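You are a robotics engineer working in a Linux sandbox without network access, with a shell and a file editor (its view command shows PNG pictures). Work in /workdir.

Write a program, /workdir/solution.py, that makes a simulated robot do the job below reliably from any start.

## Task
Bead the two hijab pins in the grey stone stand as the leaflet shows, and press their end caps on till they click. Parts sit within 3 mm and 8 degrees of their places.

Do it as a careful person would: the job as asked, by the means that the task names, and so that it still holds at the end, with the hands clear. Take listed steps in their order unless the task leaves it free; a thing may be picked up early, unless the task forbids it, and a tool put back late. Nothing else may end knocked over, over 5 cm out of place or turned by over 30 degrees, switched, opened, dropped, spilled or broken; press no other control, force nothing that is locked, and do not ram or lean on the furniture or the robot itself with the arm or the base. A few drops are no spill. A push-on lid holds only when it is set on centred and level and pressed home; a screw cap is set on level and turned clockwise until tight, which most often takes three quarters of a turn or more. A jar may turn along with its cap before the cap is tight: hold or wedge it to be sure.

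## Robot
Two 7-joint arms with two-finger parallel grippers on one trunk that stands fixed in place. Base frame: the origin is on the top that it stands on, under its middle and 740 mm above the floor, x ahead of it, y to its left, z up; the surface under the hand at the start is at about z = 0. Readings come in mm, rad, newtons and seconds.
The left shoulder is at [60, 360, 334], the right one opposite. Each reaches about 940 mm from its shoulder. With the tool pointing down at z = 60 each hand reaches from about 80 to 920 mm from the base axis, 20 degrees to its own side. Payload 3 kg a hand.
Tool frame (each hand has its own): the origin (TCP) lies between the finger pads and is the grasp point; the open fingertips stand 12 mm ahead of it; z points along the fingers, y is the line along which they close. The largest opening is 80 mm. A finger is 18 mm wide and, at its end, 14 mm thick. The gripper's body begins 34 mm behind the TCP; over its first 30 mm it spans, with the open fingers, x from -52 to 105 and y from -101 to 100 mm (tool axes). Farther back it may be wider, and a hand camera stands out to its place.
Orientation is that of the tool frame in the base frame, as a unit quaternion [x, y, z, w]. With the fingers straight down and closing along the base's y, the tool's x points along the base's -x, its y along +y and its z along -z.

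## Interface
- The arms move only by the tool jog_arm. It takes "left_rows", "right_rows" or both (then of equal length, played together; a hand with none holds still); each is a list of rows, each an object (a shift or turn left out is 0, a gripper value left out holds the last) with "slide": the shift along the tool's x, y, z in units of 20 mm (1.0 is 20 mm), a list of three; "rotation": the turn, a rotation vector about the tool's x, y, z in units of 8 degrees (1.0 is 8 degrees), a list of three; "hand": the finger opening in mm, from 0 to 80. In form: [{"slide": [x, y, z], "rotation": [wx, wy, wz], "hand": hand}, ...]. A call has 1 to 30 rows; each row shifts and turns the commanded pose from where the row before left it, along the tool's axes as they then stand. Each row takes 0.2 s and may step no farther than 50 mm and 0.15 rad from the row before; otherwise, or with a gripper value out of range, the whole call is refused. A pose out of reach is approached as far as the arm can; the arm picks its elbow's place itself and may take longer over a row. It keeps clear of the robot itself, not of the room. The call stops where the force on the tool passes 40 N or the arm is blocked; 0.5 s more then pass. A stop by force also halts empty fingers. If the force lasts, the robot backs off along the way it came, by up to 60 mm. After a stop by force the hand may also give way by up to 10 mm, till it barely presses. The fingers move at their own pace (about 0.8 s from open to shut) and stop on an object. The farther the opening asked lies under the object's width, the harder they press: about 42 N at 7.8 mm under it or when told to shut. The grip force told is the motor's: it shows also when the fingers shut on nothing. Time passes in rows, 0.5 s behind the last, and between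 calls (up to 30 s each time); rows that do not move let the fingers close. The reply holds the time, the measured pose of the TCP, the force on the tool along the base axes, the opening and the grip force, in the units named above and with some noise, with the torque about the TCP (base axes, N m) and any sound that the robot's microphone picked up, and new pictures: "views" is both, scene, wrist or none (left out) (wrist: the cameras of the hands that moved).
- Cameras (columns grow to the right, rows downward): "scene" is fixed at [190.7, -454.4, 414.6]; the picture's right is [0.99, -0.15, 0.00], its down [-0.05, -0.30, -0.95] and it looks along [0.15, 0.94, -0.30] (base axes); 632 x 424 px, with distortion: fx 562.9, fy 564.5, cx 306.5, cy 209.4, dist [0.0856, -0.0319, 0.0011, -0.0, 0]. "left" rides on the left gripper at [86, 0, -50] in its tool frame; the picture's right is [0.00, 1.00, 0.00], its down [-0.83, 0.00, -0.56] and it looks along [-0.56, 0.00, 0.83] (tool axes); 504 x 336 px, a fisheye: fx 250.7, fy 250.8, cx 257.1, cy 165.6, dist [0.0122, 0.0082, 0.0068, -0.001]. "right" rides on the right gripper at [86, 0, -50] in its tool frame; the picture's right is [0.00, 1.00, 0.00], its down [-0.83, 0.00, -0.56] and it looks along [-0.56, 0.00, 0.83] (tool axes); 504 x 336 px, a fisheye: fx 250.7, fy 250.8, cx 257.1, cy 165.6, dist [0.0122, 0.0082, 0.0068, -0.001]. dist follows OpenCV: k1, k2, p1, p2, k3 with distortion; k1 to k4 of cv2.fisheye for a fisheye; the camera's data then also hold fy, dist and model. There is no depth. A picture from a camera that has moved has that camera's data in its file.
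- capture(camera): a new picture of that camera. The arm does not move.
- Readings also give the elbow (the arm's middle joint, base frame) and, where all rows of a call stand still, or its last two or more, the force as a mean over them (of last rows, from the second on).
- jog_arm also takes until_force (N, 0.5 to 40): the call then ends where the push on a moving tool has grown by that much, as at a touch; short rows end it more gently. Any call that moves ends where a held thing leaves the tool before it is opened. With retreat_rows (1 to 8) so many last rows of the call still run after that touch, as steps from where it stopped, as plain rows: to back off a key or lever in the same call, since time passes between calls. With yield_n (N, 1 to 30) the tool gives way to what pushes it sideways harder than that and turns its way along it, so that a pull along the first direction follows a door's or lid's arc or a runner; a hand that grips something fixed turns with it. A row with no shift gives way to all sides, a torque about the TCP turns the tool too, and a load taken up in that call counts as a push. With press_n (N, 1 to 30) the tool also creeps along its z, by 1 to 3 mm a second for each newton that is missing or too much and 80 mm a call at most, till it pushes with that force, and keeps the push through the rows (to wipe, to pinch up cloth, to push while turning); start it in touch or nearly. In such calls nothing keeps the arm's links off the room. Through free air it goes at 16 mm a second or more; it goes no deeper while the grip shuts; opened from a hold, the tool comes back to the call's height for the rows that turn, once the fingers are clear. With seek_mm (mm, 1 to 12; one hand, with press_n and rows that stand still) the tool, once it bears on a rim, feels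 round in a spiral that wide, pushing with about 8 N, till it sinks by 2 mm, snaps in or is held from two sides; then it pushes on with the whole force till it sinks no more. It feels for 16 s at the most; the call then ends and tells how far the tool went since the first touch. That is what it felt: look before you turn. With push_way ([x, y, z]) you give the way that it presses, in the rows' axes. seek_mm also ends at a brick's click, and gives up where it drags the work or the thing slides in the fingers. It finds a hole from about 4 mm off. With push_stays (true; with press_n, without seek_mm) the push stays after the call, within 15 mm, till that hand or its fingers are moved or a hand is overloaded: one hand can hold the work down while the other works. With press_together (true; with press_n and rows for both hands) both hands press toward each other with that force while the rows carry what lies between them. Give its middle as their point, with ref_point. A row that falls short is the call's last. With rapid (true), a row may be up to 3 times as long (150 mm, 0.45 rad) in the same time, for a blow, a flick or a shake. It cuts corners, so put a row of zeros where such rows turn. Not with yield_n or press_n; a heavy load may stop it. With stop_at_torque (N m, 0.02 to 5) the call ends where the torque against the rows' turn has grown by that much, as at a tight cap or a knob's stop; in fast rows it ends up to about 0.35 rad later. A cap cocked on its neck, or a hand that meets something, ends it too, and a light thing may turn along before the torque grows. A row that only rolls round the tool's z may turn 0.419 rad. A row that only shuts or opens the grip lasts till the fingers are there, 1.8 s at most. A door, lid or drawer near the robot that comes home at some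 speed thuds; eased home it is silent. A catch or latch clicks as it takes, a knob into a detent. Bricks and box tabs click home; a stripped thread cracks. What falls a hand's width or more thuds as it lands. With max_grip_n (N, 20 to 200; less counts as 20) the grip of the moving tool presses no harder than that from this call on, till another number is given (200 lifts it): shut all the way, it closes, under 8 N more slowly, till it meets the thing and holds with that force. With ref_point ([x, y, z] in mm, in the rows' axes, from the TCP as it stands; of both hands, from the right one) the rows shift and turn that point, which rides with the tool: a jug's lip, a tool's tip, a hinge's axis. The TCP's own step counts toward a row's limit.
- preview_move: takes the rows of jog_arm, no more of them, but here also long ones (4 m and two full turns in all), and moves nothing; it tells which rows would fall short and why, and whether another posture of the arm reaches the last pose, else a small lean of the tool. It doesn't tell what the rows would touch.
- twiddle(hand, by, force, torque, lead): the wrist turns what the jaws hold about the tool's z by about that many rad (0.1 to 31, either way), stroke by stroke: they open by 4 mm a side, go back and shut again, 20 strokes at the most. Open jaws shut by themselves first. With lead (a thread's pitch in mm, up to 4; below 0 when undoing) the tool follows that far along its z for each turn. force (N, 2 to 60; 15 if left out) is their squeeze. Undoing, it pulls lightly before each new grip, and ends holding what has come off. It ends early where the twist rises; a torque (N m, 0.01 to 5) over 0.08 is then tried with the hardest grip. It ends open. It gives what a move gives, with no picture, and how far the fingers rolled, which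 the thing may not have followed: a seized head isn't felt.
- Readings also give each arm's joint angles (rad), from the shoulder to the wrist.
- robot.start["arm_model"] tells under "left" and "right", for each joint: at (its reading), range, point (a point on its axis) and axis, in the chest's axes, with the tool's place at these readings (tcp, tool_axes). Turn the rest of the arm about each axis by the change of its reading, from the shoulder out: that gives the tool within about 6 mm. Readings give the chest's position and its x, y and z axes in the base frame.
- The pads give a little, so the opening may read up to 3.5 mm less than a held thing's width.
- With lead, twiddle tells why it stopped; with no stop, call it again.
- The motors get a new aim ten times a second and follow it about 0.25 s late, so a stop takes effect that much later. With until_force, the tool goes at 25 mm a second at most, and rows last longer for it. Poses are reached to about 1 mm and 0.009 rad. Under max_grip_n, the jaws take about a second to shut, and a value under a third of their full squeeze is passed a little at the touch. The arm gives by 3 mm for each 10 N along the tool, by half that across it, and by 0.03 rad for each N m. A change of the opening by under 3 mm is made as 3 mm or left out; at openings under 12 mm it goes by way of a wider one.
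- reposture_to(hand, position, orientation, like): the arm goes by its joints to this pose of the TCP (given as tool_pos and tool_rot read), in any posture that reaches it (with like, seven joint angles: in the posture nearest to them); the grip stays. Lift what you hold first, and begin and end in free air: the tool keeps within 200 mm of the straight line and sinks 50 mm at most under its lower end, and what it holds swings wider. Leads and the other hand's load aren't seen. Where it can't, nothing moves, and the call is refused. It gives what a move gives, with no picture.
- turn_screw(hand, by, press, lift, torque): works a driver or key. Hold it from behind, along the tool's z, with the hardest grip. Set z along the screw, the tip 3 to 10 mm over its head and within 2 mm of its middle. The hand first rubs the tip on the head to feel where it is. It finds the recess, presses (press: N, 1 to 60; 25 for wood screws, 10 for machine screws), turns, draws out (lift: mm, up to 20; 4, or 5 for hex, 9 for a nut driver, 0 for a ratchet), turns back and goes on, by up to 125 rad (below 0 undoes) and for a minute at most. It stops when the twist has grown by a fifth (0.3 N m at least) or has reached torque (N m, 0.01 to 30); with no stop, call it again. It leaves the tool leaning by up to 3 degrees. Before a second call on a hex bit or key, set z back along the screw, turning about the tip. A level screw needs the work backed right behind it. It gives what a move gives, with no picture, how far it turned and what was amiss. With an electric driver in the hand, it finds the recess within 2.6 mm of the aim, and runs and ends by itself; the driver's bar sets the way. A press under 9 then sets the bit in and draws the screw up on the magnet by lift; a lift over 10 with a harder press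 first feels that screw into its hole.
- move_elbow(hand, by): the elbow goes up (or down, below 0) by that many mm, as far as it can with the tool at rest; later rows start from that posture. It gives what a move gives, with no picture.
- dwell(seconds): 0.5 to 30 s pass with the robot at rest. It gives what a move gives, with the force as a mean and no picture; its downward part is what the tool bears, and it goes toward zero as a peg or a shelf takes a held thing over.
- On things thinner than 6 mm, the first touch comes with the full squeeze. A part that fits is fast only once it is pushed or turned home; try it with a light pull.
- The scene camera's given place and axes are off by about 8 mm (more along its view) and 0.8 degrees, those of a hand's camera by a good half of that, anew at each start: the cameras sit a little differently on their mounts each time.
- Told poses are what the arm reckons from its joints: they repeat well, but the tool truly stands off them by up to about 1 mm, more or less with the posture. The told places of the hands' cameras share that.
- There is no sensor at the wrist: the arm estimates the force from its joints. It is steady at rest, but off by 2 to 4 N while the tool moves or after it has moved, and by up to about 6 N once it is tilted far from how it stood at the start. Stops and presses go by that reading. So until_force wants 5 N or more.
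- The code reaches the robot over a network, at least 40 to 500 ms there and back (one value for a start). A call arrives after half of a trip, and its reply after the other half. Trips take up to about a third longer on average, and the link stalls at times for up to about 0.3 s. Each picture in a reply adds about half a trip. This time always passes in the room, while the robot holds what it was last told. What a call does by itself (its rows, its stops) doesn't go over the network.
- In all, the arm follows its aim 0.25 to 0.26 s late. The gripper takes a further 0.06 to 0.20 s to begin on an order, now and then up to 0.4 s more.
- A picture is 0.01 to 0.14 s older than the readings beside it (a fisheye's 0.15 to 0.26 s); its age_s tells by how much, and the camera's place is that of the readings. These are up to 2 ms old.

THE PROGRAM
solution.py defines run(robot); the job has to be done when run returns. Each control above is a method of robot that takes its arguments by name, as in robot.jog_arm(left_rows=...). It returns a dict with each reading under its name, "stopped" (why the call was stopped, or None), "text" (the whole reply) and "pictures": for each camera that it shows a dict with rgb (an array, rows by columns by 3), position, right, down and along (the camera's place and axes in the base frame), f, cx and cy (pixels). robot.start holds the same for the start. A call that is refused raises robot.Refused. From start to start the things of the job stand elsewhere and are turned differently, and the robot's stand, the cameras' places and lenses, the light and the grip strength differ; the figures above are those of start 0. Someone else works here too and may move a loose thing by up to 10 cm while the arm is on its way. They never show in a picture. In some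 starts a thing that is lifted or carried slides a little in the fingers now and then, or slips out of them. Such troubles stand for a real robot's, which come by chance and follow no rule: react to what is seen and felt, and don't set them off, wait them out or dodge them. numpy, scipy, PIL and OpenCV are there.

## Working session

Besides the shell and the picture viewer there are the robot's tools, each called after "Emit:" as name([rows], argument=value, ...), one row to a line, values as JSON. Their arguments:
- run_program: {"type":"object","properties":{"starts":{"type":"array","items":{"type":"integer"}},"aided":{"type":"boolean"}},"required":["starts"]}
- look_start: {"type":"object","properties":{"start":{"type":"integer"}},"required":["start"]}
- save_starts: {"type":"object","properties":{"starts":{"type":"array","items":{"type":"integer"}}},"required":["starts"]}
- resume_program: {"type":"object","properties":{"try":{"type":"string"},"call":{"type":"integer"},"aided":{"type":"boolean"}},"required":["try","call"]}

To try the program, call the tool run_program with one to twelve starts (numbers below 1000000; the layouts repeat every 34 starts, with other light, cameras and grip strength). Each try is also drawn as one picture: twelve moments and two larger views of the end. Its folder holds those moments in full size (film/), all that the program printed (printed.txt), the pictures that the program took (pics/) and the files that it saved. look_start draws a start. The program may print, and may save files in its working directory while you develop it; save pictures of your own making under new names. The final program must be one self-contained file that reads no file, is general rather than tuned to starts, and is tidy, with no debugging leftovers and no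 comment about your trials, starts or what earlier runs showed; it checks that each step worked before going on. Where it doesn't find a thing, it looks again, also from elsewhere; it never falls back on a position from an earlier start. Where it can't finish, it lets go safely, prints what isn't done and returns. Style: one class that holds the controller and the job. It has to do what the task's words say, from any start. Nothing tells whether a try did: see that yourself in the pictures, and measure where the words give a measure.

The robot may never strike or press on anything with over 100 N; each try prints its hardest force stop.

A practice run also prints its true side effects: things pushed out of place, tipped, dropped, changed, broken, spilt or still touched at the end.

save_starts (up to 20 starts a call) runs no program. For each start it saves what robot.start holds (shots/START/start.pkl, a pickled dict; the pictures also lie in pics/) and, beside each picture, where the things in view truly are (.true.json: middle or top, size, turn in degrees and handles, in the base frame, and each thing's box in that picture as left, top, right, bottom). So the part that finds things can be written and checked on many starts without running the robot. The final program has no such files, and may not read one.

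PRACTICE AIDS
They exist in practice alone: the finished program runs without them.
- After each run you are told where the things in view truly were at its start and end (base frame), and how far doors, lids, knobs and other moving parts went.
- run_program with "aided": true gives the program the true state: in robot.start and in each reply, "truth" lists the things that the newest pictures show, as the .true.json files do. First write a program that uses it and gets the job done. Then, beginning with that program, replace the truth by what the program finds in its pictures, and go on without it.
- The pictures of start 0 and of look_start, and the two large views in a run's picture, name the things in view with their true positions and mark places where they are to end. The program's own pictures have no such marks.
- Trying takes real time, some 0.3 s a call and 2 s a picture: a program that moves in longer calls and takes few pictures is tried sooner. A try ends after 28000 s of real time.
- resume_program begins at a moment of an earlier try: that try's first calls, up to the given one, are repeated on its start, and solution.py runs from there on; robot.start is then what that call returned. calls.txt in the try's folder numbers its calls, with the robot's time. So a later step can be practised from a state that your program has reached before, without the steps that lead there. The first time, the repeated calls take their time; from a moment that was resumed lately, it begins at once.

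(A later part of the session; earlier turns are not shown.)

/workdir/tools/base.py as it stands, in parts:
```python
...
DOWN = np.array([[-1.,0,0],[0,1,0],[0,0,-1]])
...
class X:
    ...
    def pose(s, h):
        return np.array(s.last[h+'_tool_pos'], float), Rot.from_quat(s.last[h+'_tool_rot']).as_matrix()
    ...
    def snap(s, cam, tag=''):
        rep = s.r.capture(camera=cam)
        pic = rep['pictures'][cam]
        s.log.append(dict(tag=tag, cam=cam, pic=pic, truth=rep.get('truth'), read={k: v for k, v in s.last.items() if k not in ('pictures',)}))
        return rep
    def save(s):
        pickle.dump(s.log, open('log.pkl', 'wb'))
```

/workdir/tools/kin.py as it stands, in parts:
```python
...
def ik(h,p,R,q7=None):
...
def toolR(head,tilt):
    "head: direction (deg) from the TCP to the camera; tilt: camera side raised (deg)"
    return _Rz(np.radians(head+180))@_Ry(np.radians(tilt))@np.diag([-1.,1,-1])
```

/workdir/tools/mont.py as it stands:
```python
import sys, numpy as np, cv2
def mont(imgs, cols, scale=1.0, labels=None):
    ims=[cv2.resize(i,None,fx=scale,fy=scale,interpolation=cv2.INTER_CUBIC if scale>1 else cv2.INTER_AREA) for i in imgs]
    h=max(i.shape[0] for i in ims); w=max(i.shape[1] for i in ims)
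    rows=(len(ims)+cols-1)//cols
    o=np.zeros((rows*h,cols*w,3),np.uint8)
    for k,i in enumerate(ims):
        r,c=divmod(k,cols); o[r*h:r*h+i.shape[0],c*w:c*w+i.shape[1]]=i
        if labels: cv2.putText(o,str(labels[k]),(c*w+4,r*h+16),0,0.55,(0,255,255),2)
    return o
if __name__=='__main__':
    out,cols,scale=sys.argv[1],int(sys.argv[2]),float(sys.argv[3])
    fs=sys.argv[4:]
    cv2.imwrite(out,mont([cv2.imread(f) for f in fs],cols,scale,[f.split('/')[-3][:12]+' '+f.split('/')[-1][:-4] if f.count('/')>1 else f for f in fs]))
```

```bash
cd /workdir; cat > tools/cam.py <<'E'
import numpy as np, cv2
def axes(p): return np.array([p['right'],p['down'],p['along']])
def project(p,X):
    X=np.asarray(X,float);c=(X-p['position'])@axes(p).T
    if p['model']=='fisheye':
        r=np.hypot(c[...,0],c[...,1])+1e-9;t=np.arctan2(r,c[...,2]);k=p['dist'];t2=t*t
        s=t*(1+t2*(k[0]+t2*(k[1]+t2*(k[2]+t2*k[3]))))/r
        return np.stack([p['cx']+p['f']*c[...,0]*s,p['cy']+p['fy']*c[...,1]*s],-1)
    x,y=c[...,0]/c[...,2],c[...,1]/c[...,2];r2=x*x+y*y;k=p['dist'];s=1+r2*(k[0]+r2*(k[1]+r2*k[4]))
    return np.stack([p['cx']+p['f']*(x*s+2*k[2]*x*y+k[3]*(r2+2*x*x)),p['cy']+p['fy']*(y*s+k[2]*(r2+2*y*y)+2*k[3]*x*y)],-1)
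def ray(p,uv):
    uv=np.asarray(uv,float);x=(uv[...,0]-p['cx'])/p['f'];y=(uv[...,1]-p['cy'])/p['fy'];d=np.hypot(x,y)+1e-9;k=p['dist'];t=d.copy()
    for _ in range(8): t2=t*t;t=d/(1+t2*(k[0]+t2*(k[1]+t2*(k[2]+t2*k[3]))))
    return np.stack([x/d*np.sin(t),y/d*np.sin(t),np.cos(t)],-1)@axes(p)
def onplane(p,uv,z):
    r=ray(p,uv);return p['position']+r*((z-p['position'][2])/r[...,2])[...,None]
def plane(p,o,u,v,ur,vr,res):
    U,V=np.meshgrid(np.arange(*ur,res*np.sign(ur[1]-ur[0])),np.arange(*vr,res*np.sign(vr[1]-vr[0])))
    m=project(p,np.array(o)+U[...,None]*np.array(u)+V[...,None]*np.array(v)).astype(np.float32)
    return cv2.remap(p['rgb'],m[...,0],m[...,1],cv2.INTER_CUBIC)
E
python3 - <<'E'
import pickle,cv2,sys
sys.path.insert(0,'tools')
from mont import mont
from cam import *
L=pickle.load(open('runs/005_start3/log.pkl','rb'))
ims=[]
for l in L[:3]:
    im=plane(l['pic'],l['read']['left_tool_pos'],[1,0,0],[0,0,1],(-140,140),(240,-30),0.45)[:,:,::-1].copy()
    for g in range(-140,141,20):
        x=int((g+140)/.45);cv2.line(im,(x,0),(x,8),(0,255,255));cv2.putText(im,str(g),(x-10,20),0,.35,(0,255,255))
    for g in range(-20,240,20):
        y=int((240-g)/.45);cv2.line(im,(0,y),(620,y),(0,160,160));cv2.putText(im,str(g),(2,y),0,.35,(0,255,255))
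    ims.append(im)
cv2.imwrite('out/m1.png',mont(ims,3,1))
E
```

```text
(no output)
```

View /workdir/out/m1.png

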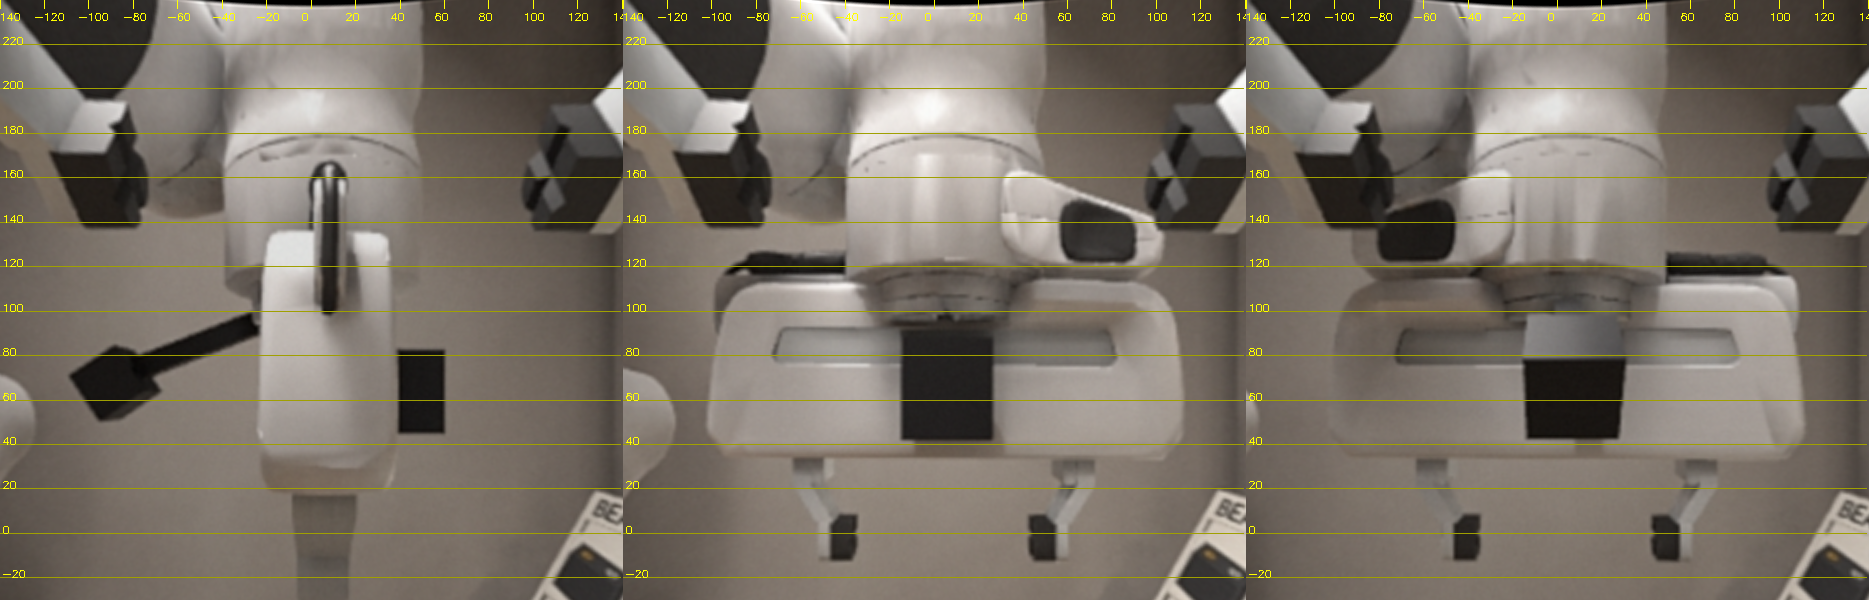

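```bash
cd /workdir; python3 - <<'E'
import pickle,cv2,sys
sys.path.insert(0,'tools')
from mont import mont
from cam import *
L=pickle.load(open('runs/004_start1/log.pkl','rb'))
a=np.radians(-44);u=[np.cos(a),np.sin(a),0];v=[-np.sin(a),np.cos(a),0]
ims=[]
for l in (L[9],L[11]):
    im=plane(l['pic'],[269,246,52],u,v,(-65,65),(35,-35),0.2)[:,:,::-1]
    im=np.clip(im*2.0,0,255).astype(np.uint8).copy()
    for g in range(-60,61,10):
        x=int((g+65)/.2);cv2.line(im,(x,0),(x,350),(0,120,120));cv2.putText(im,str(g),(x-10,20),0,.35,(0,255,255))
    ims.append(im)
cv2.imwrite('out/m1.png',mont(ims,2,1))
ims=[]
for s in range(18):
    d=pickle.load(open(f'shots/{s}/start.pkl','rb'))
    im=plane(d['pictures']['left'],[0,0,0],[0,1,0],[1,0,0],(850,350),(900,200),2.5)[:,:,::-1].copy()
    for g in range(400,851,50):
        x=int((850-g)/2.5);cv2.line(im,(x,265),(x,280),(0,255,255))
        if g%100==0:cv2.putText(im,str(g),(x-10,260),0,.35,(0,255,255))
    for g in range(300,901,100):
        y=int((900-g)/2.5);cv2.putText(im,str(g),(170,y+3),0,.35,(0,255,255));cv2.line(im,(160,y),(170,y),(0,255,255))
    ims.append(im)
cv2.imwrite('out/m2.png',mont(ims,9,1,list(range(18))))
E
```

```text
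(no output)
```

View /workdir/out/m1.png

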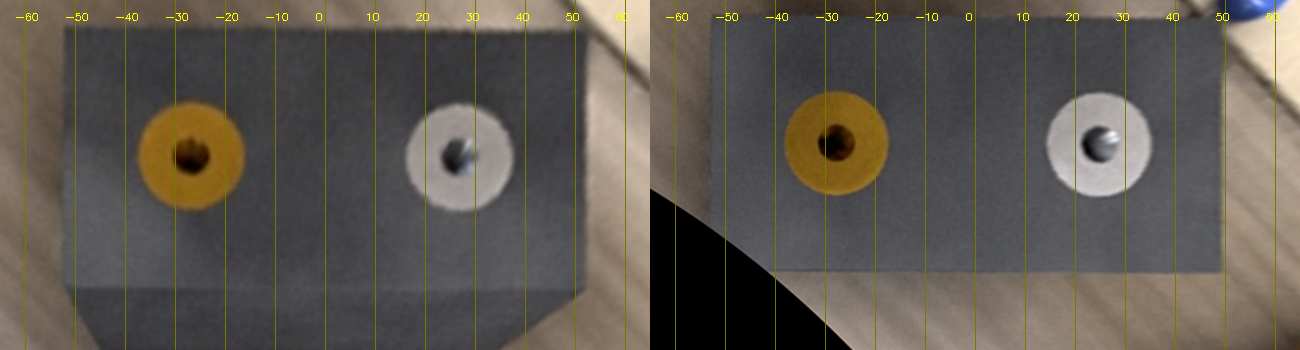

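View /workdir/out/m2.png

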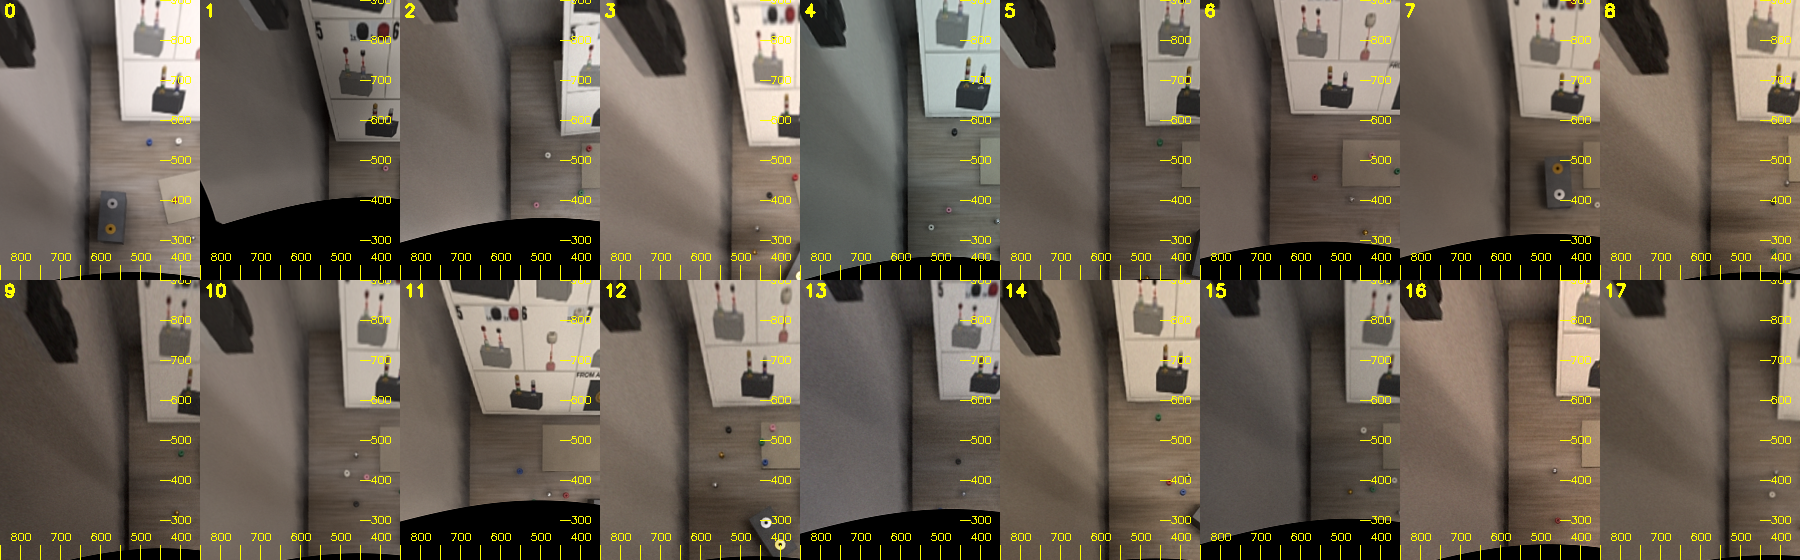

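```bash
cd /workdir; cat >> tools/base.py <<'E'
class Y(X):
    "tracks the commanded pose"
    def __init__(s, robot):
        super().__init__(robot); s.cmd={h:s.pose(h) for h in ('left','right')}
    def go(s,h,p,R=None,hand=None,step=45.,settle=0,quiet=False,**kw):
        if R is None: R=s.cmd[h][1]
        p=np.array(p,float)
        rows=s.rows(h,p,R,step=step,hand=hand,frm=s.cmd[h])+[{}]*settle
        while rows:
            s.last=s.r.jog_arm(**{h+'_rows':rows[:30]},**kw); rows=rows[30:]
            if s.last['stopped']: break
        q,Q=s.pose(h)
        s.cmd[h]=(q,Q) if s.last['stopped'] or 'out of reach' in s.last['text'] else (p,R)
        extra=[l for l in s.last['text'].split('\n') if not l.startswith(('left_','right_','chest','time_s')) and 'allow a turn' not in l]
        if not quiet: print('go',h[0],p,'err',q-p,'rot',np.degrees(Rot.from_matrix(Q@R.T).as_rotvec()),'F',s.last[h+'_wrist_force'],'gap',s.last[h+'_finger_gap'],s.last[h+'_grasp_force'],'t',s.last['time_s'],*extra)
        return s.last
    def by(s,h,d,**kw): return s.go(h,s.cmd[h][0]+d,**kw)
    def grip(s,h,w,**kw): return s.go(h,s.cmd[h][0],hand=w,**kw)
    def repo(s,h,p,R):
        p=np.array(p,float);Q=ik(h,p,R);like=Q[np.argmin(np.abs(Q[:,2])+np.abs(Q[:,4]))]
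        try:
            s.last=s.r.reposture_to(hand=h,position=list(map(float,p)),orientation=list(map(float,Rot.from_matrix(R).as_quat())),like=list(map(float,like)))
            print('repo',h,s.pose(h)[0]-p,like,s.last[h+'_joint angles'],s.last['time_s'],s.last['stopped']); s.cmd[h]=(p,R)
        except s.r.Refused as e: print('refused',e)
E
cat > tools/e3.py <<'E'
def run(robot):
    x = Y(robot); h='right'
    x.go('left',[430,400,480],DOWN)
    R=toolR(68,25); T=lambda p,d=0: np.array(p,float)-R[:,2]*d
    x.repo(h,[260,94,200],R)
    x.grip(h,30)
    x.go(h,[260,94,130]); x.snap(h)
    for d in ([.3,0,0],[.3,0,0],[.3,0,0],[-.3,0,0],[-.3,0,0],[-.3,0,0],[0,1,0],[0,-1,0]): x.by(h,d)
    x.by(h,[0,0,0],settle=10)
    x.go(h,[260,94,85]); x.snap(h)
    x.grip(h,0); x.snap(h)
    x.by(h,[0,0,70],step=15); x.snap(h)
    x.go(h,[248.9,265.4,155]); x.snap(h)
    x.go(h,[248.9,265.4,138]); x.snap(h)
    x.go(h,[248.9,265.4,82],until_force=6,step=5); x.snap(h)
    x.grip(h,30); x.by(h,[0,0,60]); x.snap(h)
    x.go(h,[387,206,140]);x.go(h,[387,206,45]); x.snap(h)
    x.go(h,[387,206,12],until_force=6,step=5)
    x.by(h,[0,0,1.5]);x.snap(h)
    x.grip(h,0); x.snap(h)
    x.by(h,[0,0,125]); x.snap(h)
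    x.go(h,[248.9,265.4,145]); x.snap(h)
    x.go(h,[248.9,265.4,128]); x.snap(h)
    x.go(h,[248.9,265.4,65],until_force=6,step=5); x.snap(h)
    x.grip(h,30); x.by(h,[0,0,70]); x.snap(h)
    print(x.log[-1]['truth'])
    x.save()
E
cat tools/base.py tools/kin.py tools/e3.py > solution.py
```

```text
(no output)
```

Emit:
run_program(starts=[1], aided=true)

```text
start 1: the program ran to its end; ended at 54 s after 48 calls; force stops 0; side effects: none; picture: runs/006_start1/film.png
truly, at the start (base frame, mm): pin stand middle [269.0, 246.0, 26.0], turned -44.0 degrees; hijab pin middle [260.0, 94.0, 55.0], turned -106.0 degrees; bead middle [476.0, 132.0, 10.0], turned 148.0 degrees; bead middle [410.0, 35.0, 5.0], turned -61.0 degrees; bead middle [517.0, 171.0, 5.0], turned -91.0 degrees; bead middle [351.0, 354.0, 5.0], turned -161.0 degrees; hijab pin middle [307.0, 81.0, 50.0], turned -106.0 degrees; bead middle [387.0, 206.0, 10.0], turned 41.0 degrees; bead middle [475.0, 386.0, 5.0], turned -154.0 degrees; bead middle [467.0, 30.0, 5.0], turned -5.0 degrees; end cap middle [341.0, 436.0, 7.0], turned -93.0 degrees; end cap middle [400.0, 451.0, 7.0], turned 136.0 degrees; leaflet middle [639.0, 299.0, 133.0], turned -90.0 degrees; long divider middle [494.0, -195.0, 35.0], turned -90.0 degrees; rolled hijab middle [387.0, -50.0, 46.0], turned -115.0 degrees; long divider middle [459.0, -195.0, 35.0], turned -90.0 degrees
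truly, at the end (base frame, mm): pin stand middle [269.0, 246.0, 26.0], turned -44.0 degrees; hijab pin middle [249.0, 266.0, 57.0], turned -108.0 degrees; bead middle [476.0, 132.0, 10.0], turned 148.0 degrees; bead middle [410.0, 35.0, 5.0], turned -61.0 degrees; bead middle [517.0, 171.0, 5.0], turned -91.0 degrees; bead middle [351.0, 354.0, 5.0], turned -161.0 degrees; hijab pin middle [306.0, 81.0, 50.0], turned -106.0 degrees; bead middle [249.0, 267.0, 66.0], turned 44.0 degrees; bead middle [475.0, 386.0, 5.0], turned -154.0 degrees; bead middle [467.0, 30.0, 5.0], turned -5.0 degrees; end cap middle [341.0, 436.0, 7.0], turned -93.0 degrees; end cap middle [400.0, 451.0, 7.0], turned 136.0 degrees; wooden block middle [283.0, 88.0, 25.0], turned -16.0 degrees; bead board middle [437.0, 240.0, 3.0], turned -90.0 degrees; rolled hijab middle [227.0, -50.0, 46.0], turned 111.0 degrees; rolled hijab middle [307.0, -50.0, 46.0], turned 178.0 degrees
topped in row 11 (right hand): the force on the tool changed by as much as was asked; the commanded pose now lies on the row's line, as far along as the tool got
go r [249.  266.6  83.6] err [ 0.2  0.  -0.1] rot [0.04 0.13 0.1 ] F [0.4, -0.1, 1.7] gap 29.8 0.0 t 52.8
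go r [249.  266.6 153.6] err [ 0.5 -0.4  0.4] rot [0.04 0.13 0.1 ] F [1.4, 1.2, 1.2] gap 29.8 0.1 t 53.9
[{'name': 'pin stand', 'centre': [269.0, 246.0, 26.0], 'size': [110.0, 55.0, 52.0], 'yaw': -44.0, 'tilt': 0, 'foot_top_z': [0.0, 52.0]}, {'name': 'hijab pin', 'centre': [249.0, 266.0, 57.0], 'size': [12.0, 11.0, 104.0], 'yaw': -108.0, 'tilt': 0, 'foot_top_z': [5.0, 109.0]}, {'name': 'bead', 'centre': [476.0, 132.0, 10.0], 'size': [15.0, 15.0, 10.0], 'yaw': 148.0, 'tilt': 0, 'foot_top_z': [5.0, 15.0]}, {'name': 'bead', 'centre': [410.0, 35.0, 5.0], 'size': [15.0, 15.0, 10.0], 'yaw': -61.0, 'tilt': 0, 'foot_top_z': [0.0, 10.0]}, {'name': 'bead', 'centre': [517.0, 171.0, 5.0], 'size': [15.0, 15.0, 10.0], 'yaw': -91.0, 'tilt': 0, 'foot_top_z': [0.0, 10.0]}, {'name': 'bead', 'centre': [351.0, 354.0, 5.0], 'size': [15.0, 15.0, 10.0], 'yaw': -161.0, 'tilt': 0, 'foot_top_z': [0.0, 10.0]}, {'name': 'hijab pin', 'centre': [306.0, 81.0, 50.0], 'size': [12.0, 11.0, 94.0], 'yaw': -106.0, 'tilt': 0, 'foot_top_z': [3.0, 97.0]}, {'name': 'bead', 'centre': [249.0, 267.0, 66.0], 'size': [15.0, 15.0, 10.0], 'yaw': 44.0, 'tilt': 0, 'foot_top_z': [61.0, 71.0]}, {'name': 'bead', 'centre': [475.0, 386.0, 5.0], 'size': [15.0, 15.0, 10.0], 'yaw': -154.0, 'tilt': 0, 'foot_top_z': [0.0, 10.0]}, {'name': 'bead', 'centre': [467.0, 30.0, 5.0], 'size': [15.0, 15.0, 10.0], 'yaw': -5.0, 'tilt': 0, 'foot_top_z': [0.0, 10.0]}, {'name': 'end cap', 'centre': [341.0, 436.0, 7.0], 'size': [13.0, 13.0, 14.0], 'yaw': -93.0, 'tilt': 0, 'foot_top_z': [0.0, 14.0]}, {'name': 'end cap', 'centre': [400.0, 451.0, 7.0], 'size': [13.0, 13.0, 14.0], 'yaw': 136.0, 'tilt': 0, 'foot_top_z': [0.0, 14.0]}, {'name': 'wooden block', 'centre': [283.0, 88.0, 25.0], 'size': [100.0, 60.0, 50.0], 'yaw': -16.0, 'tilt': 0, 'foot_top_z':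 [0.0, 50.0]}, {'name': 'bead board', 'centre': [437.0, 240.0, 3.0], 'size': [220.0, 115.0, 5.0], 'yaw': -90.0, 'tilt': 0, 'foot_top_z': [0.0, 5.0]}, {'name': 'rolled hijab', 'centre': [227.0, -50.0, 46.0], 'size': [48.0, 48.0, 92.0], 'yaw': 111.0, 'tilt': 0, 'foot_top_z': [0.0, 92.0]}, {'name': 'rolled hijab', 'centre': [307.0, -50.0, 46.0], 'size': [48.0, 48.0, 92.0], 'yaw': 178.0, 'tilt': 0, 'foot_top_z': [0.0, 92.0]}]
```

```bash
cd /workdir; grep -v '^\[{' runs/006_start1/printed.txt | cut -c1-260; python3 - <<'E'
import pickle,cv2,sys,numpy as np
sys.path.insert(0,'tools')
from mont import mont
L=pickle.load(open('runs/006_start1/log.pkl','rb'))
print(len(L))
g=lambda i:(255*(i/255.)**.75).astype(np.uint8)
cv2.imwrite('out/m1.png',mont([g(l['pic']['rgb'][70:336,170:350,::-1]) for l in [L[i] for i in (0,2,4,5,7,8,9,10,12,13,14,15)]],6,1.8,(0,2,4,5,7,8,9,10,12,13,14,15)))
E
```

```text
go l [430. 400. 480.] err [-0.2 -0.5 -0.1] rot [ 0.   -0.23 -0.11] F [1.3, 0.5, 0.8] gap 80.0 0.1 t 1.8
repo right [ 0.1  0.1 -0.2] [ 1.2  -0.02 -0.03  2.67  0.11  0.05 -3.26] [0.829, -0.019, 0.354, 2.67, 0.162, 0.059, -3.304] 7.9 None
go r [260.  94. 200.] err [ 0.2  0.1 -0.1] rot [ 0.11 -0.12 -0.15] F [3.1, -0.7, 2.4] gap 30.1 0.0 t 9.2
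go r [260.  94. 130.] err [-0.3  0.   0.3] rot [ 0.1  -0.16  0.01] F [0.9, 0.0, 2.8] gap 30.1 0.1 t 10.3
go r [260.3  94.  130. ] err [0.  0.  0.2] rot [ 0.11 -0.12 -0.15] F [1.5, 1.4, 2.4] gap 30.1 0.0 t 11.6
go r [260.6  94.  130. ] err [-0.3  0.   0.3] rot [ 0.11 -0.12 -0.15] F [1.5, 1.4, 2.5] gap 30.1 0.1 t 12.5
go r [260.9  94.  130. ] err [-0.6  0.   0.3] rot [ 0.11 -0.12 -0.15] F [1.5, 1.4, 2.4] gap 30.1 0.0 t 13.4
go r [260.6  94.  130. ] err [-0.3  0.   0.3] rot [ 0.11 -0.12 -0.15] F [1.5, 1.4, 2.4] gap 30.1 0.0 t 14.4
go r [260.3  94.  130. ] err [0.  0.  0.3] rot [ 0.11 -0.12 -0.15] F [1.5, 1.4, 2.5] gap 30.1 0.0 t 15.3
go r [260.  94. 130.] err [0.3 0.  0.3] rot [ 0.11 -0.12 -0.15] F [1.5, 1.4, 2.5] gap 30.1 0.0 t 16.2
go r [260.  95. 130.] err [-0.4 -0.1  0.3] rot [ 0.11 -0.12 -0.15] F [1.4, 1.1, 2.5] gap 30.1 0.0 t 17.1
go r [260.  94. 130.] err [ 0.3 -0.1  0.1] rot [ 0.11 -0.12 -0.15] F [0.7, 1.6, 2.3] gap 30.1 0.0 t 18.1
go r [260.  94. 130.] err [ 0.2 -0.1  0.1] rot [ 0.11 -0.12 -0.15] F [0.6, 1.6, 2.3] gap 30.1 0.0 t 21.0
go r [260.  94.  85.] err [-0.4  0.   0.8] rot [ 0.11 -0.12 -0.15] F [1.2, 0.5, 2.0] gap 30.1 0.0 t 21.9
go r [260.  94.  85.] err [-0.3  0.   0.3] rot [ 0.1  -0.16  0.01] F [1.0, 0.4, 2.0] gap 2.2 31.0 t 23.6
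go r [260.  94. 155.] err [ 0.2 -0.6  0.2] rot [ 0.1  -0.16  0.01] F [1.5, 0.2, 0.3] gap 2.5 31.1 t 25.6
go r [248.9 265.4 155. ] err [-0.2 -0.1 -0.9] rot [-0.05 -0.09 -0.15] F [-0.3, -0.3, 2.6] gap 2.5 31.0 t 27.5
go r [248.9 265.4 138. ] err [-0.1  0.3  0. ] rot [ 0.1  -0.16  0.01] F [1.9, 0.4, 5.2] gap 2.5 31.1 t 28.8
go r [248.9 265.4  82. ] err [ 0.2 -0.4  5.1] rot [ 0.1  -0.16  0.01] F [0.3, 0.2, 3.7] gap 2.5 30.9 t 32.4 stopped in row 12 (right hand): the force on the tool changed by as much as was asked; the commanded pose now lies on the row's line, as far along as th
go r [249.1 265.   87.1] err [ 0.   0.  -0.1] rot [0. 0. 0.] F [0.2, 0.0, 3.2] gap 30.4 0.1 t 34.0
go r [249.1 265.  147.1] err [ 0.3 -0.7  0.2] rot [ 0.07 -0.06 -0.17] F [-0.4, 0.3, 1.8] gap 30.4 0.0 t 35.1
go r [387. 206. 140.] err [-0.4  0.3 -0.3] rot [0.09 0.06 0.02] F [1.7, 0.7, 1.6] gap 30.4 0.0 t 37.0
go r [387. 206.  45.] err [-0.2 -0.5  0. ] rot [-0.13  0.19  0.03] F [-0.1, 1.4, 2.3] gap 30.4 0.2 t 38.3
go r [387. 206.  12.] err [-1.1 -0.6 14.5] rot [-0.1   0.34  0.06] F [1.4, 1.7, 2.4] gap 30.4 0.1 t 40.6 stopped in row 6 (right hand): the force on the tool changed by as much as was asked; the commanded pose now lies on the row's line, as far along as the to
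go r [385.9 205.4  28. ] err [ 1.   0.1 -0.6] rot [-0.03 -0.16 -0.03] F [1.1, 2.5, 1.4] gap 30.4 0.1 t 41.5
go r [385.9 205.4  28. ] err [ 1.   0.2 -0.6] rot [-0.03 -0.16 -0.03] F [1.0, 2.5, 1.6] gap 12.7 31.4 t 43.0
go r [385.9 205.4 153. ] err [ 0.8  0.1 -0.3] rot [-0.04 -0.13 -0.1 ] F [0.2, 0.8, 0.4] gap 12.7 30.7 t 44.7
go r [248.9 265.4 145. ] err [ 0.4  0.2 -1.2] rot [-0.07 -0.29 -0.13] F [1.3, 1.2, 1.7] gap 12.7 31.3 t 46.5
go r [248.9 265.4 128. ] err [ 0.3  0.4 -0.4] rot [-0.03 -0.16 -0.03] F [0.2, 1.3, 2.8] gap 12.7 31.0 t 47.8
go r [248.9 265.4  65. ] err [ 0.1  1.2 18.6] rot [-0.07 -0.29 -0.13] F [0.0, -0.5, 2.5] gap 12.7 31.0 t 51.1 stopped in row 11 (right hand): the force on the tool changed by as much as was asked; the commanded pose now lies on the row's line, as far along as 
go r [249.  266.6  83.6] err [ 0.2  0.  -0.1] rot [0.04 0.13 0.1 ] F [0.4, -0.1, 1.7] gap 29.8 0.0 t 52.8
go r [249.  266.6 153.6] err [ 0.5 -0.4  0.4] rot [0.04 0.13 0.1 ] F [1.4, 1.2, 1.2] gap 29.8 0.1 t 53.9
16
```

View /workdir/out/m1.png

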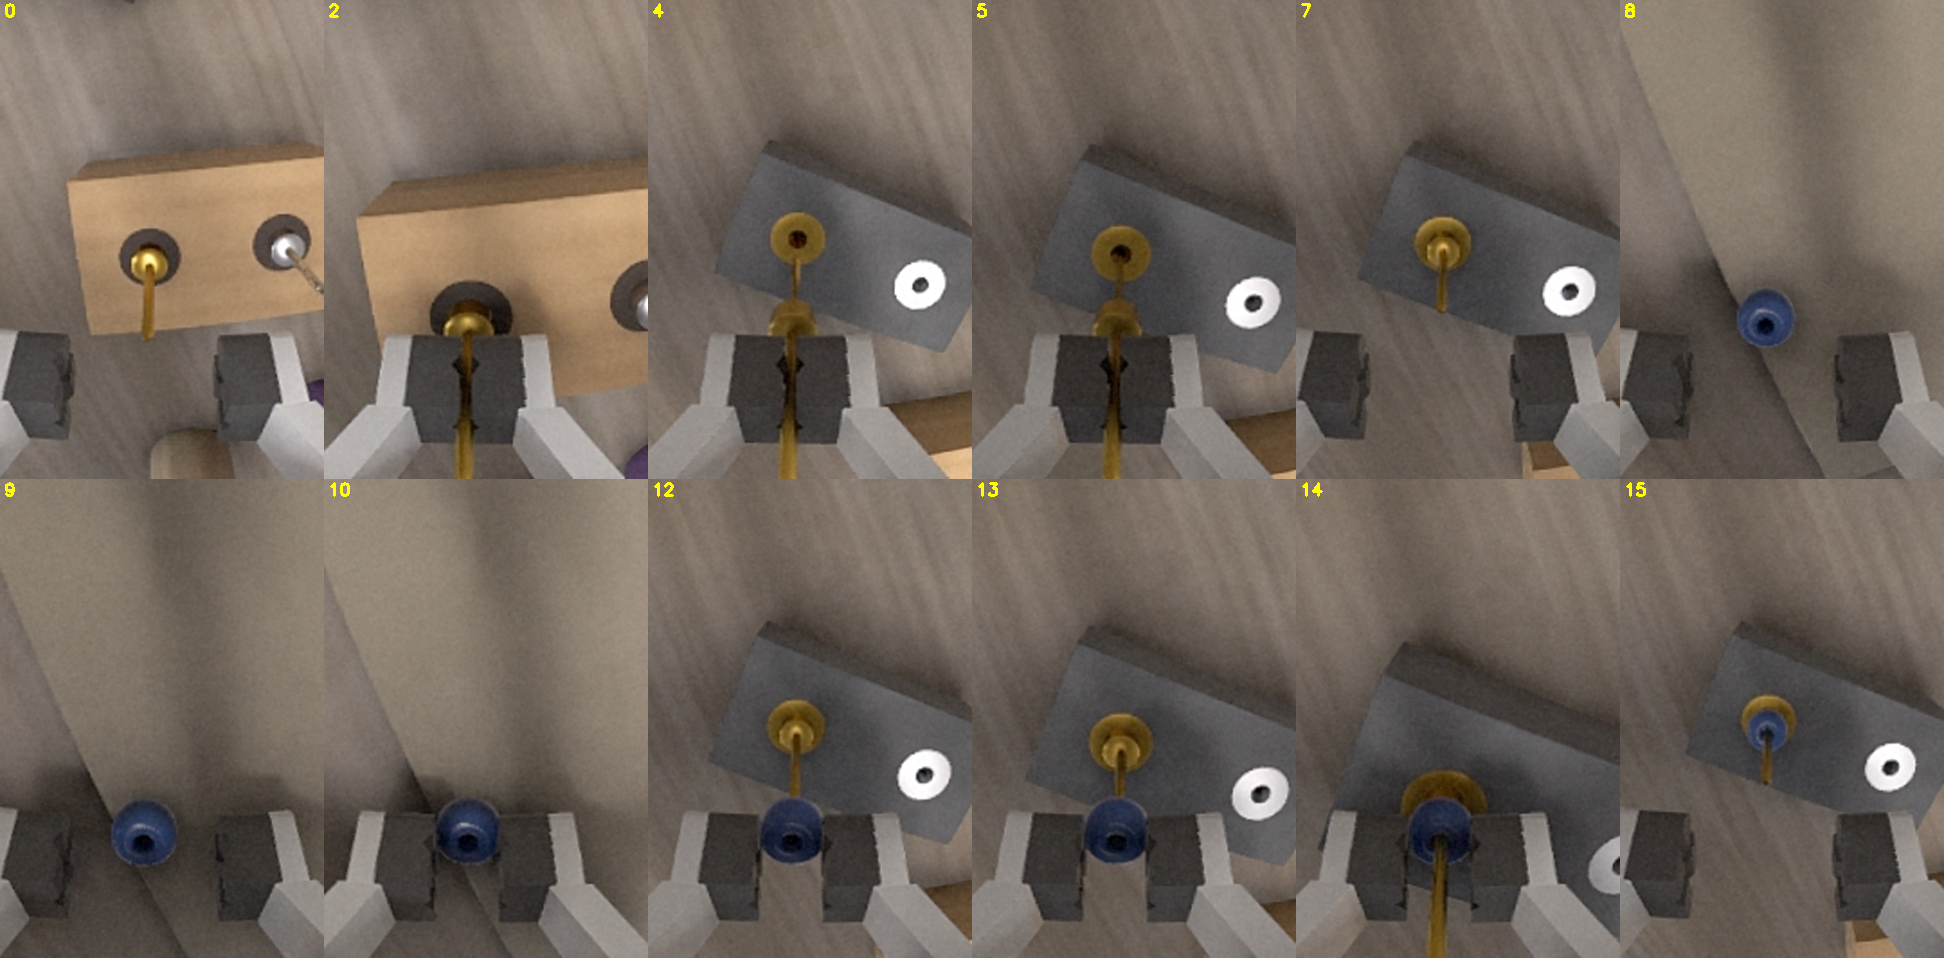

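```bash
cd /workdir; sed -n 20,32p runs/006_start1/calls.txt; cat > tools/e4.py <<'E'
def tr(x,name):
    t=x.snap('right')['truth']
    print('   ',[(a['name'],a['centre'],a['tilt']) for a in t if a['name'] in name and np.hypot(a['centre'][0]-260,a['centre'][1]-255)<50])
def run(robot):
    x = Y(robot); h='right'
    R=toolR(50,25); tip=lambda R: R[:,2]*8
    B=np.array([351,354,5.]); o=-tip(R)*[1,1,0]
    x.go(h,[351,354,150]+o,R); x.go(h,[351,354,30]+o); x.snap(h)
    x.go(h,[351,354,10]+o,until_force=5,step=3)
    x.by(h,[0,0,1]); x.grip(h,0); x.snap(h)
    dz=x.pose(h)[0][2]
    x.by(h,[0,0,130]); x.snap(h)
    P=np.array([249,265.6,0])+o
    for d in ([1.5,0],[0,1.5],[-2.5,0],[0,-2.5],[2.5,0],[0,3.2],[-4,0]):
        d=np.array(d+[0.])
        x.go(h,P+d+[0,0,113+dz],quiet=True)
        print('offset',d)
        x.go(h,P+d+[0,0,90+dz],until_force=5,step=3)
        tr(x,('bead','hijab pin','pin stand'))
        x.go(h,x.cmd[h][0]*[1,1,0]+[0,0,113+dz],quiet=True)
    x.go(h,P+[0,0,113+dz]); x.go(h,P+[0,0,55+dz],until_force=5,step=5); x.grip(h,30); x.by(h,[0,0,75]); tr(x,('bead','hijab pin','pin stand'))
    R=toolR(70,28);o=-tip(R)*[1,1,0]
    x.go(h,[341,436,150]+o,R); x.go(h,[341,436,40]+o); x.snap(h)
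    x.go(h,[341,436,10]+o,until_force=5,step=3)
    x.by(h,[0,0,1]); x.grip(h,0); x.snap(h)
    dz=x.pose(h)[0][2]
    x.by(h,[0,0,130]); x.snap(h)
    P=np.array([249,265.6,0])+o
    x.go(h,P+[0,0,113+dz]); x.snap(h)
    for f in (5,5,5,5,5,5):
        x.go(h,P+[0,0,85+dz],until_force=f,step=2)
        tr(x,('end cap','hijab pin','pin stand'))
        if 'click' in x.last['text']: break
    x.grip(h,30); x.by(h,[0,0,40]); tr(x,('end cap','hijab pin','pin stand'))
    x.save()
E
cat tools/base.py tools/kin.py tools/e4.py > solution.py
```

```text
20 25.9 s capture
21 27.5 s jog_arm
22 27.7 s capture
23 28.8 s jog_arm
24 29.0 s capture
25 32.4 s jog_arm
26 32.6 s capture
27 34.0 s jog_arm
28 35.1 s jog_arm
29 35.4 s capture
30 37.0 s jog_arm
31 38.3 s jog_arm
32 38.5 s capture
```

Emit:
resume_program(try="006_start1", call=28, aided=true)

```text
start 1: the program ran to its end; ended at 107 s after 68 calls; force stops 0; side effects: none; picture: runs/007_start1/film.png
truly, at the start (base frame, mm): pin stand middle [269.0, 246.0, 26.0], turned -44.0 degrees; hijab pin middle [260.0, 94.0, 55.0], turned -106.0 degrees; bead middle [476.0, 132.0, 10.0], turned 148.0 degrees; bead middle [410.0, 35.0, 5.0], turned -61.0 degrees; bead middle [517.0, 171.0, 5.0], turned -91.0 degrees; bead middle [351.0, 354.0, 5.0], turned -161.0 degrees; hijab pin middle [307.0, 81.0, 50.0], turned -106.0 degrees; bead middle [387.0, 206.0, 10.0], turned 41.0 degrees; bead middle [475.0, 386.0, 5.0], turned -154.0 degrees; bead middle [467.0, 30.0, 5.0], turned -5.0 degrees; end cap middle [341.0, 436.0, 7.0], turned -93.0 degrees; end cap middle [400.0, 451.0, 7.0], turned 136.0 degrees; leaflet middle [639.0, 299.0, 133.0], turned -90.0 degrees; long divider middle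 [494.0, -195.0, 35.0], turned -90.0 degrees; rolled hijab middle [387.0, -50.0, 46.0], turned -115.0 degrees; long divider middle [459.0, -195.0, 35.0], turned -90.0 degrees
truly, at the end (base frame, mm): pin stand middle [269.0, 246.0, 26.0], turned -44.0 degrees; hijab pin middle [249.0, 266.0, 57.0], turned -108.0 degrees; bead middle [476.0, 132.0, 10.0], turned 148.0 degrees; bead middle [410.0, 35.0, 5.0], turned -61.0 degrees; bead middle [517.0, 171.0, 5.0], turned -91.0 degrees; bead middle [249.0, 266.0, 66.0], turned -158.0 degrees; hijab pin middle [306.0, 81.0, 50.0], turned -106.0 degrees; bead middle [387.0, 206.0, 10.0], turned 41.0 degrees; bead middle [475.0, 386.0, 5.0], turned -154.0 degrees; bead middle [467.0, 30.0, 5.0], turned -5.0 degrees; end cap middle [341.0, 436.0, 7.0], turned -93.0 degrees; end cap middle [400.0, 451.0, 7.0], turned 136.0 degrees; wooden block middle [283.0, 88.0, 25.0], turned -16.0 degrees; bead board middle [437.0, 240.0, 3.0], turned -90.0 degrees; rolled hijab middle [227.0, -50.0, 46.0], turned 111.0 degrees; rolled hijab middle [307.0, -50.0, 46.0], turned 178.0 degrees
far: 1
go r [247.72 262.07 117.7 ] err [-0.12 -0.97  1.8 ] rot [-0.22  0.12  0.01] F [0.6, 1.5, 3.4] gap 0.0 22.7 t 95.8 hardest press of base, trunk or arm so far: 45 N stops so far: 1 stopped in row 14 (right hand): the force on the tool changed by as much as was asked; the commanded pose now lies on the row's line, as far along as the tool got
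    [('pin stand', [269.0, 246.0, 26.0], 0), ('hijab pin', [249.0, 266.0, 57.0], 2)]
go r [247.72 262.07 117.7 ] err [-0.02 -0.87  1.8 ] rot [0. 0. 0.] F [0.5, 0.8, 3.1] gap 0.0 22.4 t 97.6 hardest press of base, trunk or arm so far: 45 N stops so far: 1 stopped in row 2 (right hand): the force on the tool changed by as much as was asked; the commanded pose now lies on the row's line, as far along as the tool got
    [('pin stand', [269.0, 246.0, 26.0], 0), ('hijab pin', [249.0, 266.0, 57.0], 2)]
go r [247.72 262.07 117.7 ] err [-0.02 -0.67  1.9 ] rot [0. 0. 0.] F [0.2, 0.7, 2.5] gap 0.0 23.2 t 99.2 hardest press of base, trunk or arm so far: 45 N stops so far: 1 stopped in row 1 (right hand): the force on the tool changed by as much as was asked; the commanded pose now lies on the row's line, as far along as the tool got
    [('pin stand', [269.0, 246.0, 26.0], 0), ('hijab pin', [249.0, 266.0, 57.0], 2)]
go r [247.72 262.07 117.7 ] err [-0.12 -0.67  1.7 ] rot [ 0.06 -0.09 -0.02] F [0.5, 0.6, 5.6] gap 0.0 22.8 t 100.7 hardest press of base, trunk or arm so far: 45 N stops so far: 1
    [('pin stand', [269.0, 246.0, 26.0], 0), ('hijab pin', [249.0, 266.0, 57.0], 2)]
go r [247.72 262.07 117.7 ] err [-0.12 -0.67  1.7 ] rot [ 0.06 -0.09 -0.02] F [0.5, 0.6, 5.7] gap 0.0 23.1 t 101.9 hardest press of base, trunk or arm so far: 45 N stops so far: 1
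    [('pin stand', [269.0, 246.0, 26.0], 0), ('hijab pin', [249.0, 266.0, 57.0], 2)]
go r [247.72 262.07 117.7 ] err [-0.22 -0.57  1.7 ] rot [ 0.06 -0.09 -0.02] F [0.4, 0.7, 5.6] gap 0.0 23.1 t 103.2 hardest press of base, trunk or arm so far: 45 N stops so far: 1
    [('pin stand', [269.0, 246.0, 26.0], 0), ('hijab pin', [249.0, 266.0, 57.0], 2)]
go r [247.72 262.07 117.7 ] err [-0.32 -0.77  1.7 ] rot [0. 0. 0.] F [0.7, 1.1, 1.3] gap 30.1 0.0 t 105.3 hardest press of base, trunk or arm so far: 45 N stops so far: 1
go r [247.72 262.07 157.7 ] err [ 0.18 -0.57 -0.1 ] rot [-0.11 -0.08  0.07] F [3.3, 1.8, -0.2] gap 30.1 0.0 t 106.2 hardest press of base, trunk or arm so far: 45 N stops so far: 1
    [('pin stand', [269.0, 246.0, 26.0], 0), ('hijab pin', [249.0, 266.0, 57.0], 0)]
```

```bash
cd /workdir; grep -v '^\[{' runs/007_start1/printed.txt | sed 's/stopped in row.*as was asked.*/STOP/' | cut -c1-330 | head -38; python3 - <<'E'
import pickle,cv2,sys,numpy as np
sys.path.insert(0,'tools')
from mont import mont
L=pickle.load(open('runs/007_start1/log.pkl','rb'))
print(len(L))
g=lambda i:(255*(i/255.)**.75).astype(np.uint8)
k=(0,1,3,5,11,12)
cv2.imwrite('out/m1.png',mont([g(l['pic']['rgb'][70:336,170:350,::-1]) for l in [L[i] for i in k]],6,1.8,k))
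E
```

```text
go r [348.83 351.41 150.  ] err [-0.83  1.69 -0.3 ] rot [-0.49  0.32  0.07] F [0.6, -0.7, 1.4] gap 30.4 0.0 t 36.5
go r [348.83 351.41  30.  ] err [-1.53  1.09 -0.3 ] rot [-0.24  0.04  0.11] F [2.0, -0.5, 1.7] gap 30.4 0.0 t 38.0
go r [348.83 351.41  10.  ] err [-1.73  1.19  4.9 ] rot [-0.28  0.14  0.12] F [1.3, 0.3, 4.7] gap 30.4 0.1 t 40.5 STOP
go r [347.1 352.6  15.9] err [ 0.7 -1.  -0.1] rot [0. 0. 0.] F [1.8, 0.6, 3.6] gap 30.4 0.0 t 41.4
go r [347.1 352.6  15.9] err [ 0.7 -0.9 -0.2] rot [0. 0. 0.] F [1.8, 0.6, 3.6] gap 13.3 30.8 t 42.7
go r [347.1 352.6 145.9] err [ 0.7 -1.3  0.1] rot [0. 0. 0.] F [1.1, 1.7, 4.2] gap 13.3 30.9 t 44.4
offset [1.5 0.  0. ]
go r [248.33 263.01 105.7 ] err [ 0.67 -0.31 18.7 ] rot [0. 0. 0.] F [0.3, -0.3, 2.1] gap 13.3 31.1 t 47.7 STOP
    [('pin stand', [269.0, 246.0, 26.0], 0), ('hijab pin', [249.0, 265.0, 57.0], 0), ('bead', [252.0, 266.0, 114.0], 1)]
offset [0.  1.5 0. ]
go r [246.83 264.51 105.7 ] err [ 0.27 -0.11 18.5 ] rot [0. 0. 0.] F [-1.5, 0.1, 1.4] gap 13.3 30.9 t 51.4 STOP
    [('pin stand', [269.0, 246.0, 26.0], 0), ('hijab pin', [249.0, 265.0, 57.0], 0), ('bead', [250.0, 268.0, 114.0], 1)]
offset [-2.5  0.   0. ]
go r [244.33 263.01 105.7 ] err [-0.03  0.09 18.7 ] rot [0. 0. 0.] F [0.7, 1.5, 1.4] gap 13.3 31.2 t 56.2 STOP
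    [('pin stand', [269.0, 246.0, 26.0], 0), ('hijab pin', [249.0, 265.0, 57.0], 0), ('bead', [247.0, 266.0, 114.0], 1)]
offset [ 0.  -2.5  0. ]
go r [246.83 260.51 105.7 ] err [ 0.37 -0.31 18.7 ] rot [0. 0. 0.] F [-0.6, 1.6, 2.1] gap 13.3 30.9 t 60.0 STOP
    [('pin stand', [269.0, 246.0, 26.0], 0), ('hijab pin', [249.0, 265.0, 57.0], 0), ('bead', [250.0, 263.0, 114.0], 1)]
offset [2.5 0.  0. ]
go r [249.33 263.01 105.7 ] err [-0.43  0.09 18.5 ] rot [0. 0. 0.] F [-0.9, 2.0, 2.1] gap 13.3 31.0 t 63.6 STOP
    [('pin stand', [269.0, 246.0, 26.0], 0), ('hijab pin', [249.0, 265.0, 57.0], 0), ('bead', [252.0, 266.0, 114.0], 1)]
offset [0.  3.2 0. ]
go r [246.83 266.21 105.7 ] err [-0.43  0.09 18.6 ] rot [0. 0. 0.] F [1.6, 1.0, 2.9] gap 13.3 30.9 t 67.4 STOP
    [('pin stand', [269.0, 246.0, 26.0], 0), ('hijab pin', [249.0, 265.0, 57.0], 0), ('bead', [249.0, 269.0, 114.0], 1)]
offset [-4.  0.  0.]
go r [242.83 263.01 105.7 ] err [ 0.57  0.39 18.6 ] rot [0. 0. 0.] F [1.1, -0.5, 2.2] gap 13.3 31.5 t 71.1 STOP
    [('pin stand', [269.0, 246.0, 26.0], 0), ('hijab pin', [249.0, 265.0, 57.0], 0), ('bead', [246.0, 266.0, 114.0], 1)]
go r [246.83 263.01 128.7 ] err [-0.13 -0.81 -0.3 ] rot [0. 0. 0.] F [1.4, 0.7, 0.8] gap 13.3 30.9 t 73.3
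go r [246.83 263.01  70.7 ] err [-0.33 -0.01  5.9 ] rot [0. 0. 0.] F [0.2, -0.9, 1.5] gap 13.3 31.1 t 76.5 STOP
go r [246.5 263.   76.6] err [ 0.6 -0.9 -0.2] rot [0. 0. 0.] F [0.5, -1.0, 0.6] gap 30.1 0.2 t 77.9
go r [246.5 263.  151.6] err [ 0.1 -1.1  0.4] rot [0.1  0.05 0.02] F [1.4, 1.6, 1.4] gap 30.1 0.1 t 79.0
    [('pin stand', [269.0, 246.0, 26.0], 0), ('hijab pin', [249.0, 265.0, 57.0], 0), ('bead', [249.0, 266.0, 66.0], 0)]
go r [339.72 432.47 150.  ] err [ 0.58 -1.57  1.4 ] rot [-0.21  0.18 -0.11] F [1.4, 1.6, 3.2] gap 30.1 0.1 t 81.1
go r [339.72 432.47  40.  ] err [-0.02 -0.57  1.6 ] rot [ 0.17 -0.12 -0.18] F [1.4, 1.7, 1.6] gap 30.1 0.1 t 82.4
go r [339.72 432.47  10.  ] err [ 2.58  4.53 22.7 ] rot [ 1.17 -0.24 -0.41] F [0.4, 0.0, 0.9] gap 30.1 0.2 t 85.2 the right forearm leant on something, up to 46 N hardest press of base, trunk or arm so far: 45 N stops so far: 1 stopped in row 9 (right hand): the arm was blocked (forearm on something outside); the commanded pose 
go r [342.3 437.   33.7] err [ 0.8 -0.4 -1. ] rot [0. 0. 0.] F [0.1, 0.3, 1.3] gap 30.1 0.0 t 86.1 the right forearm leant on something, up to 11 N hardest press of base, trunk or arm so far: 45 N stops so far: 1
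go r [342.3 437.   33.7] err [ 0.2 -1.2 -1. ] rot [0. 0. 0.] F [0.7, 0.8, 1.1] gap 0.0 23.0 t 87.8 the right forearm leant on something, up to 5 N hardest press of base, trunk or arm so far: 45 N stops so far: 1
go r [342.3 437.  163.7] err [ 0.5 -0.6 -2. ] rot [-0.25 -0.04 -0.03] F [-0.2, 0.6, 0.9] gap 0.0 22.8 t 89.5 hardest press of base, trunk or arm so far: 45 N stops so far: 1
22
```

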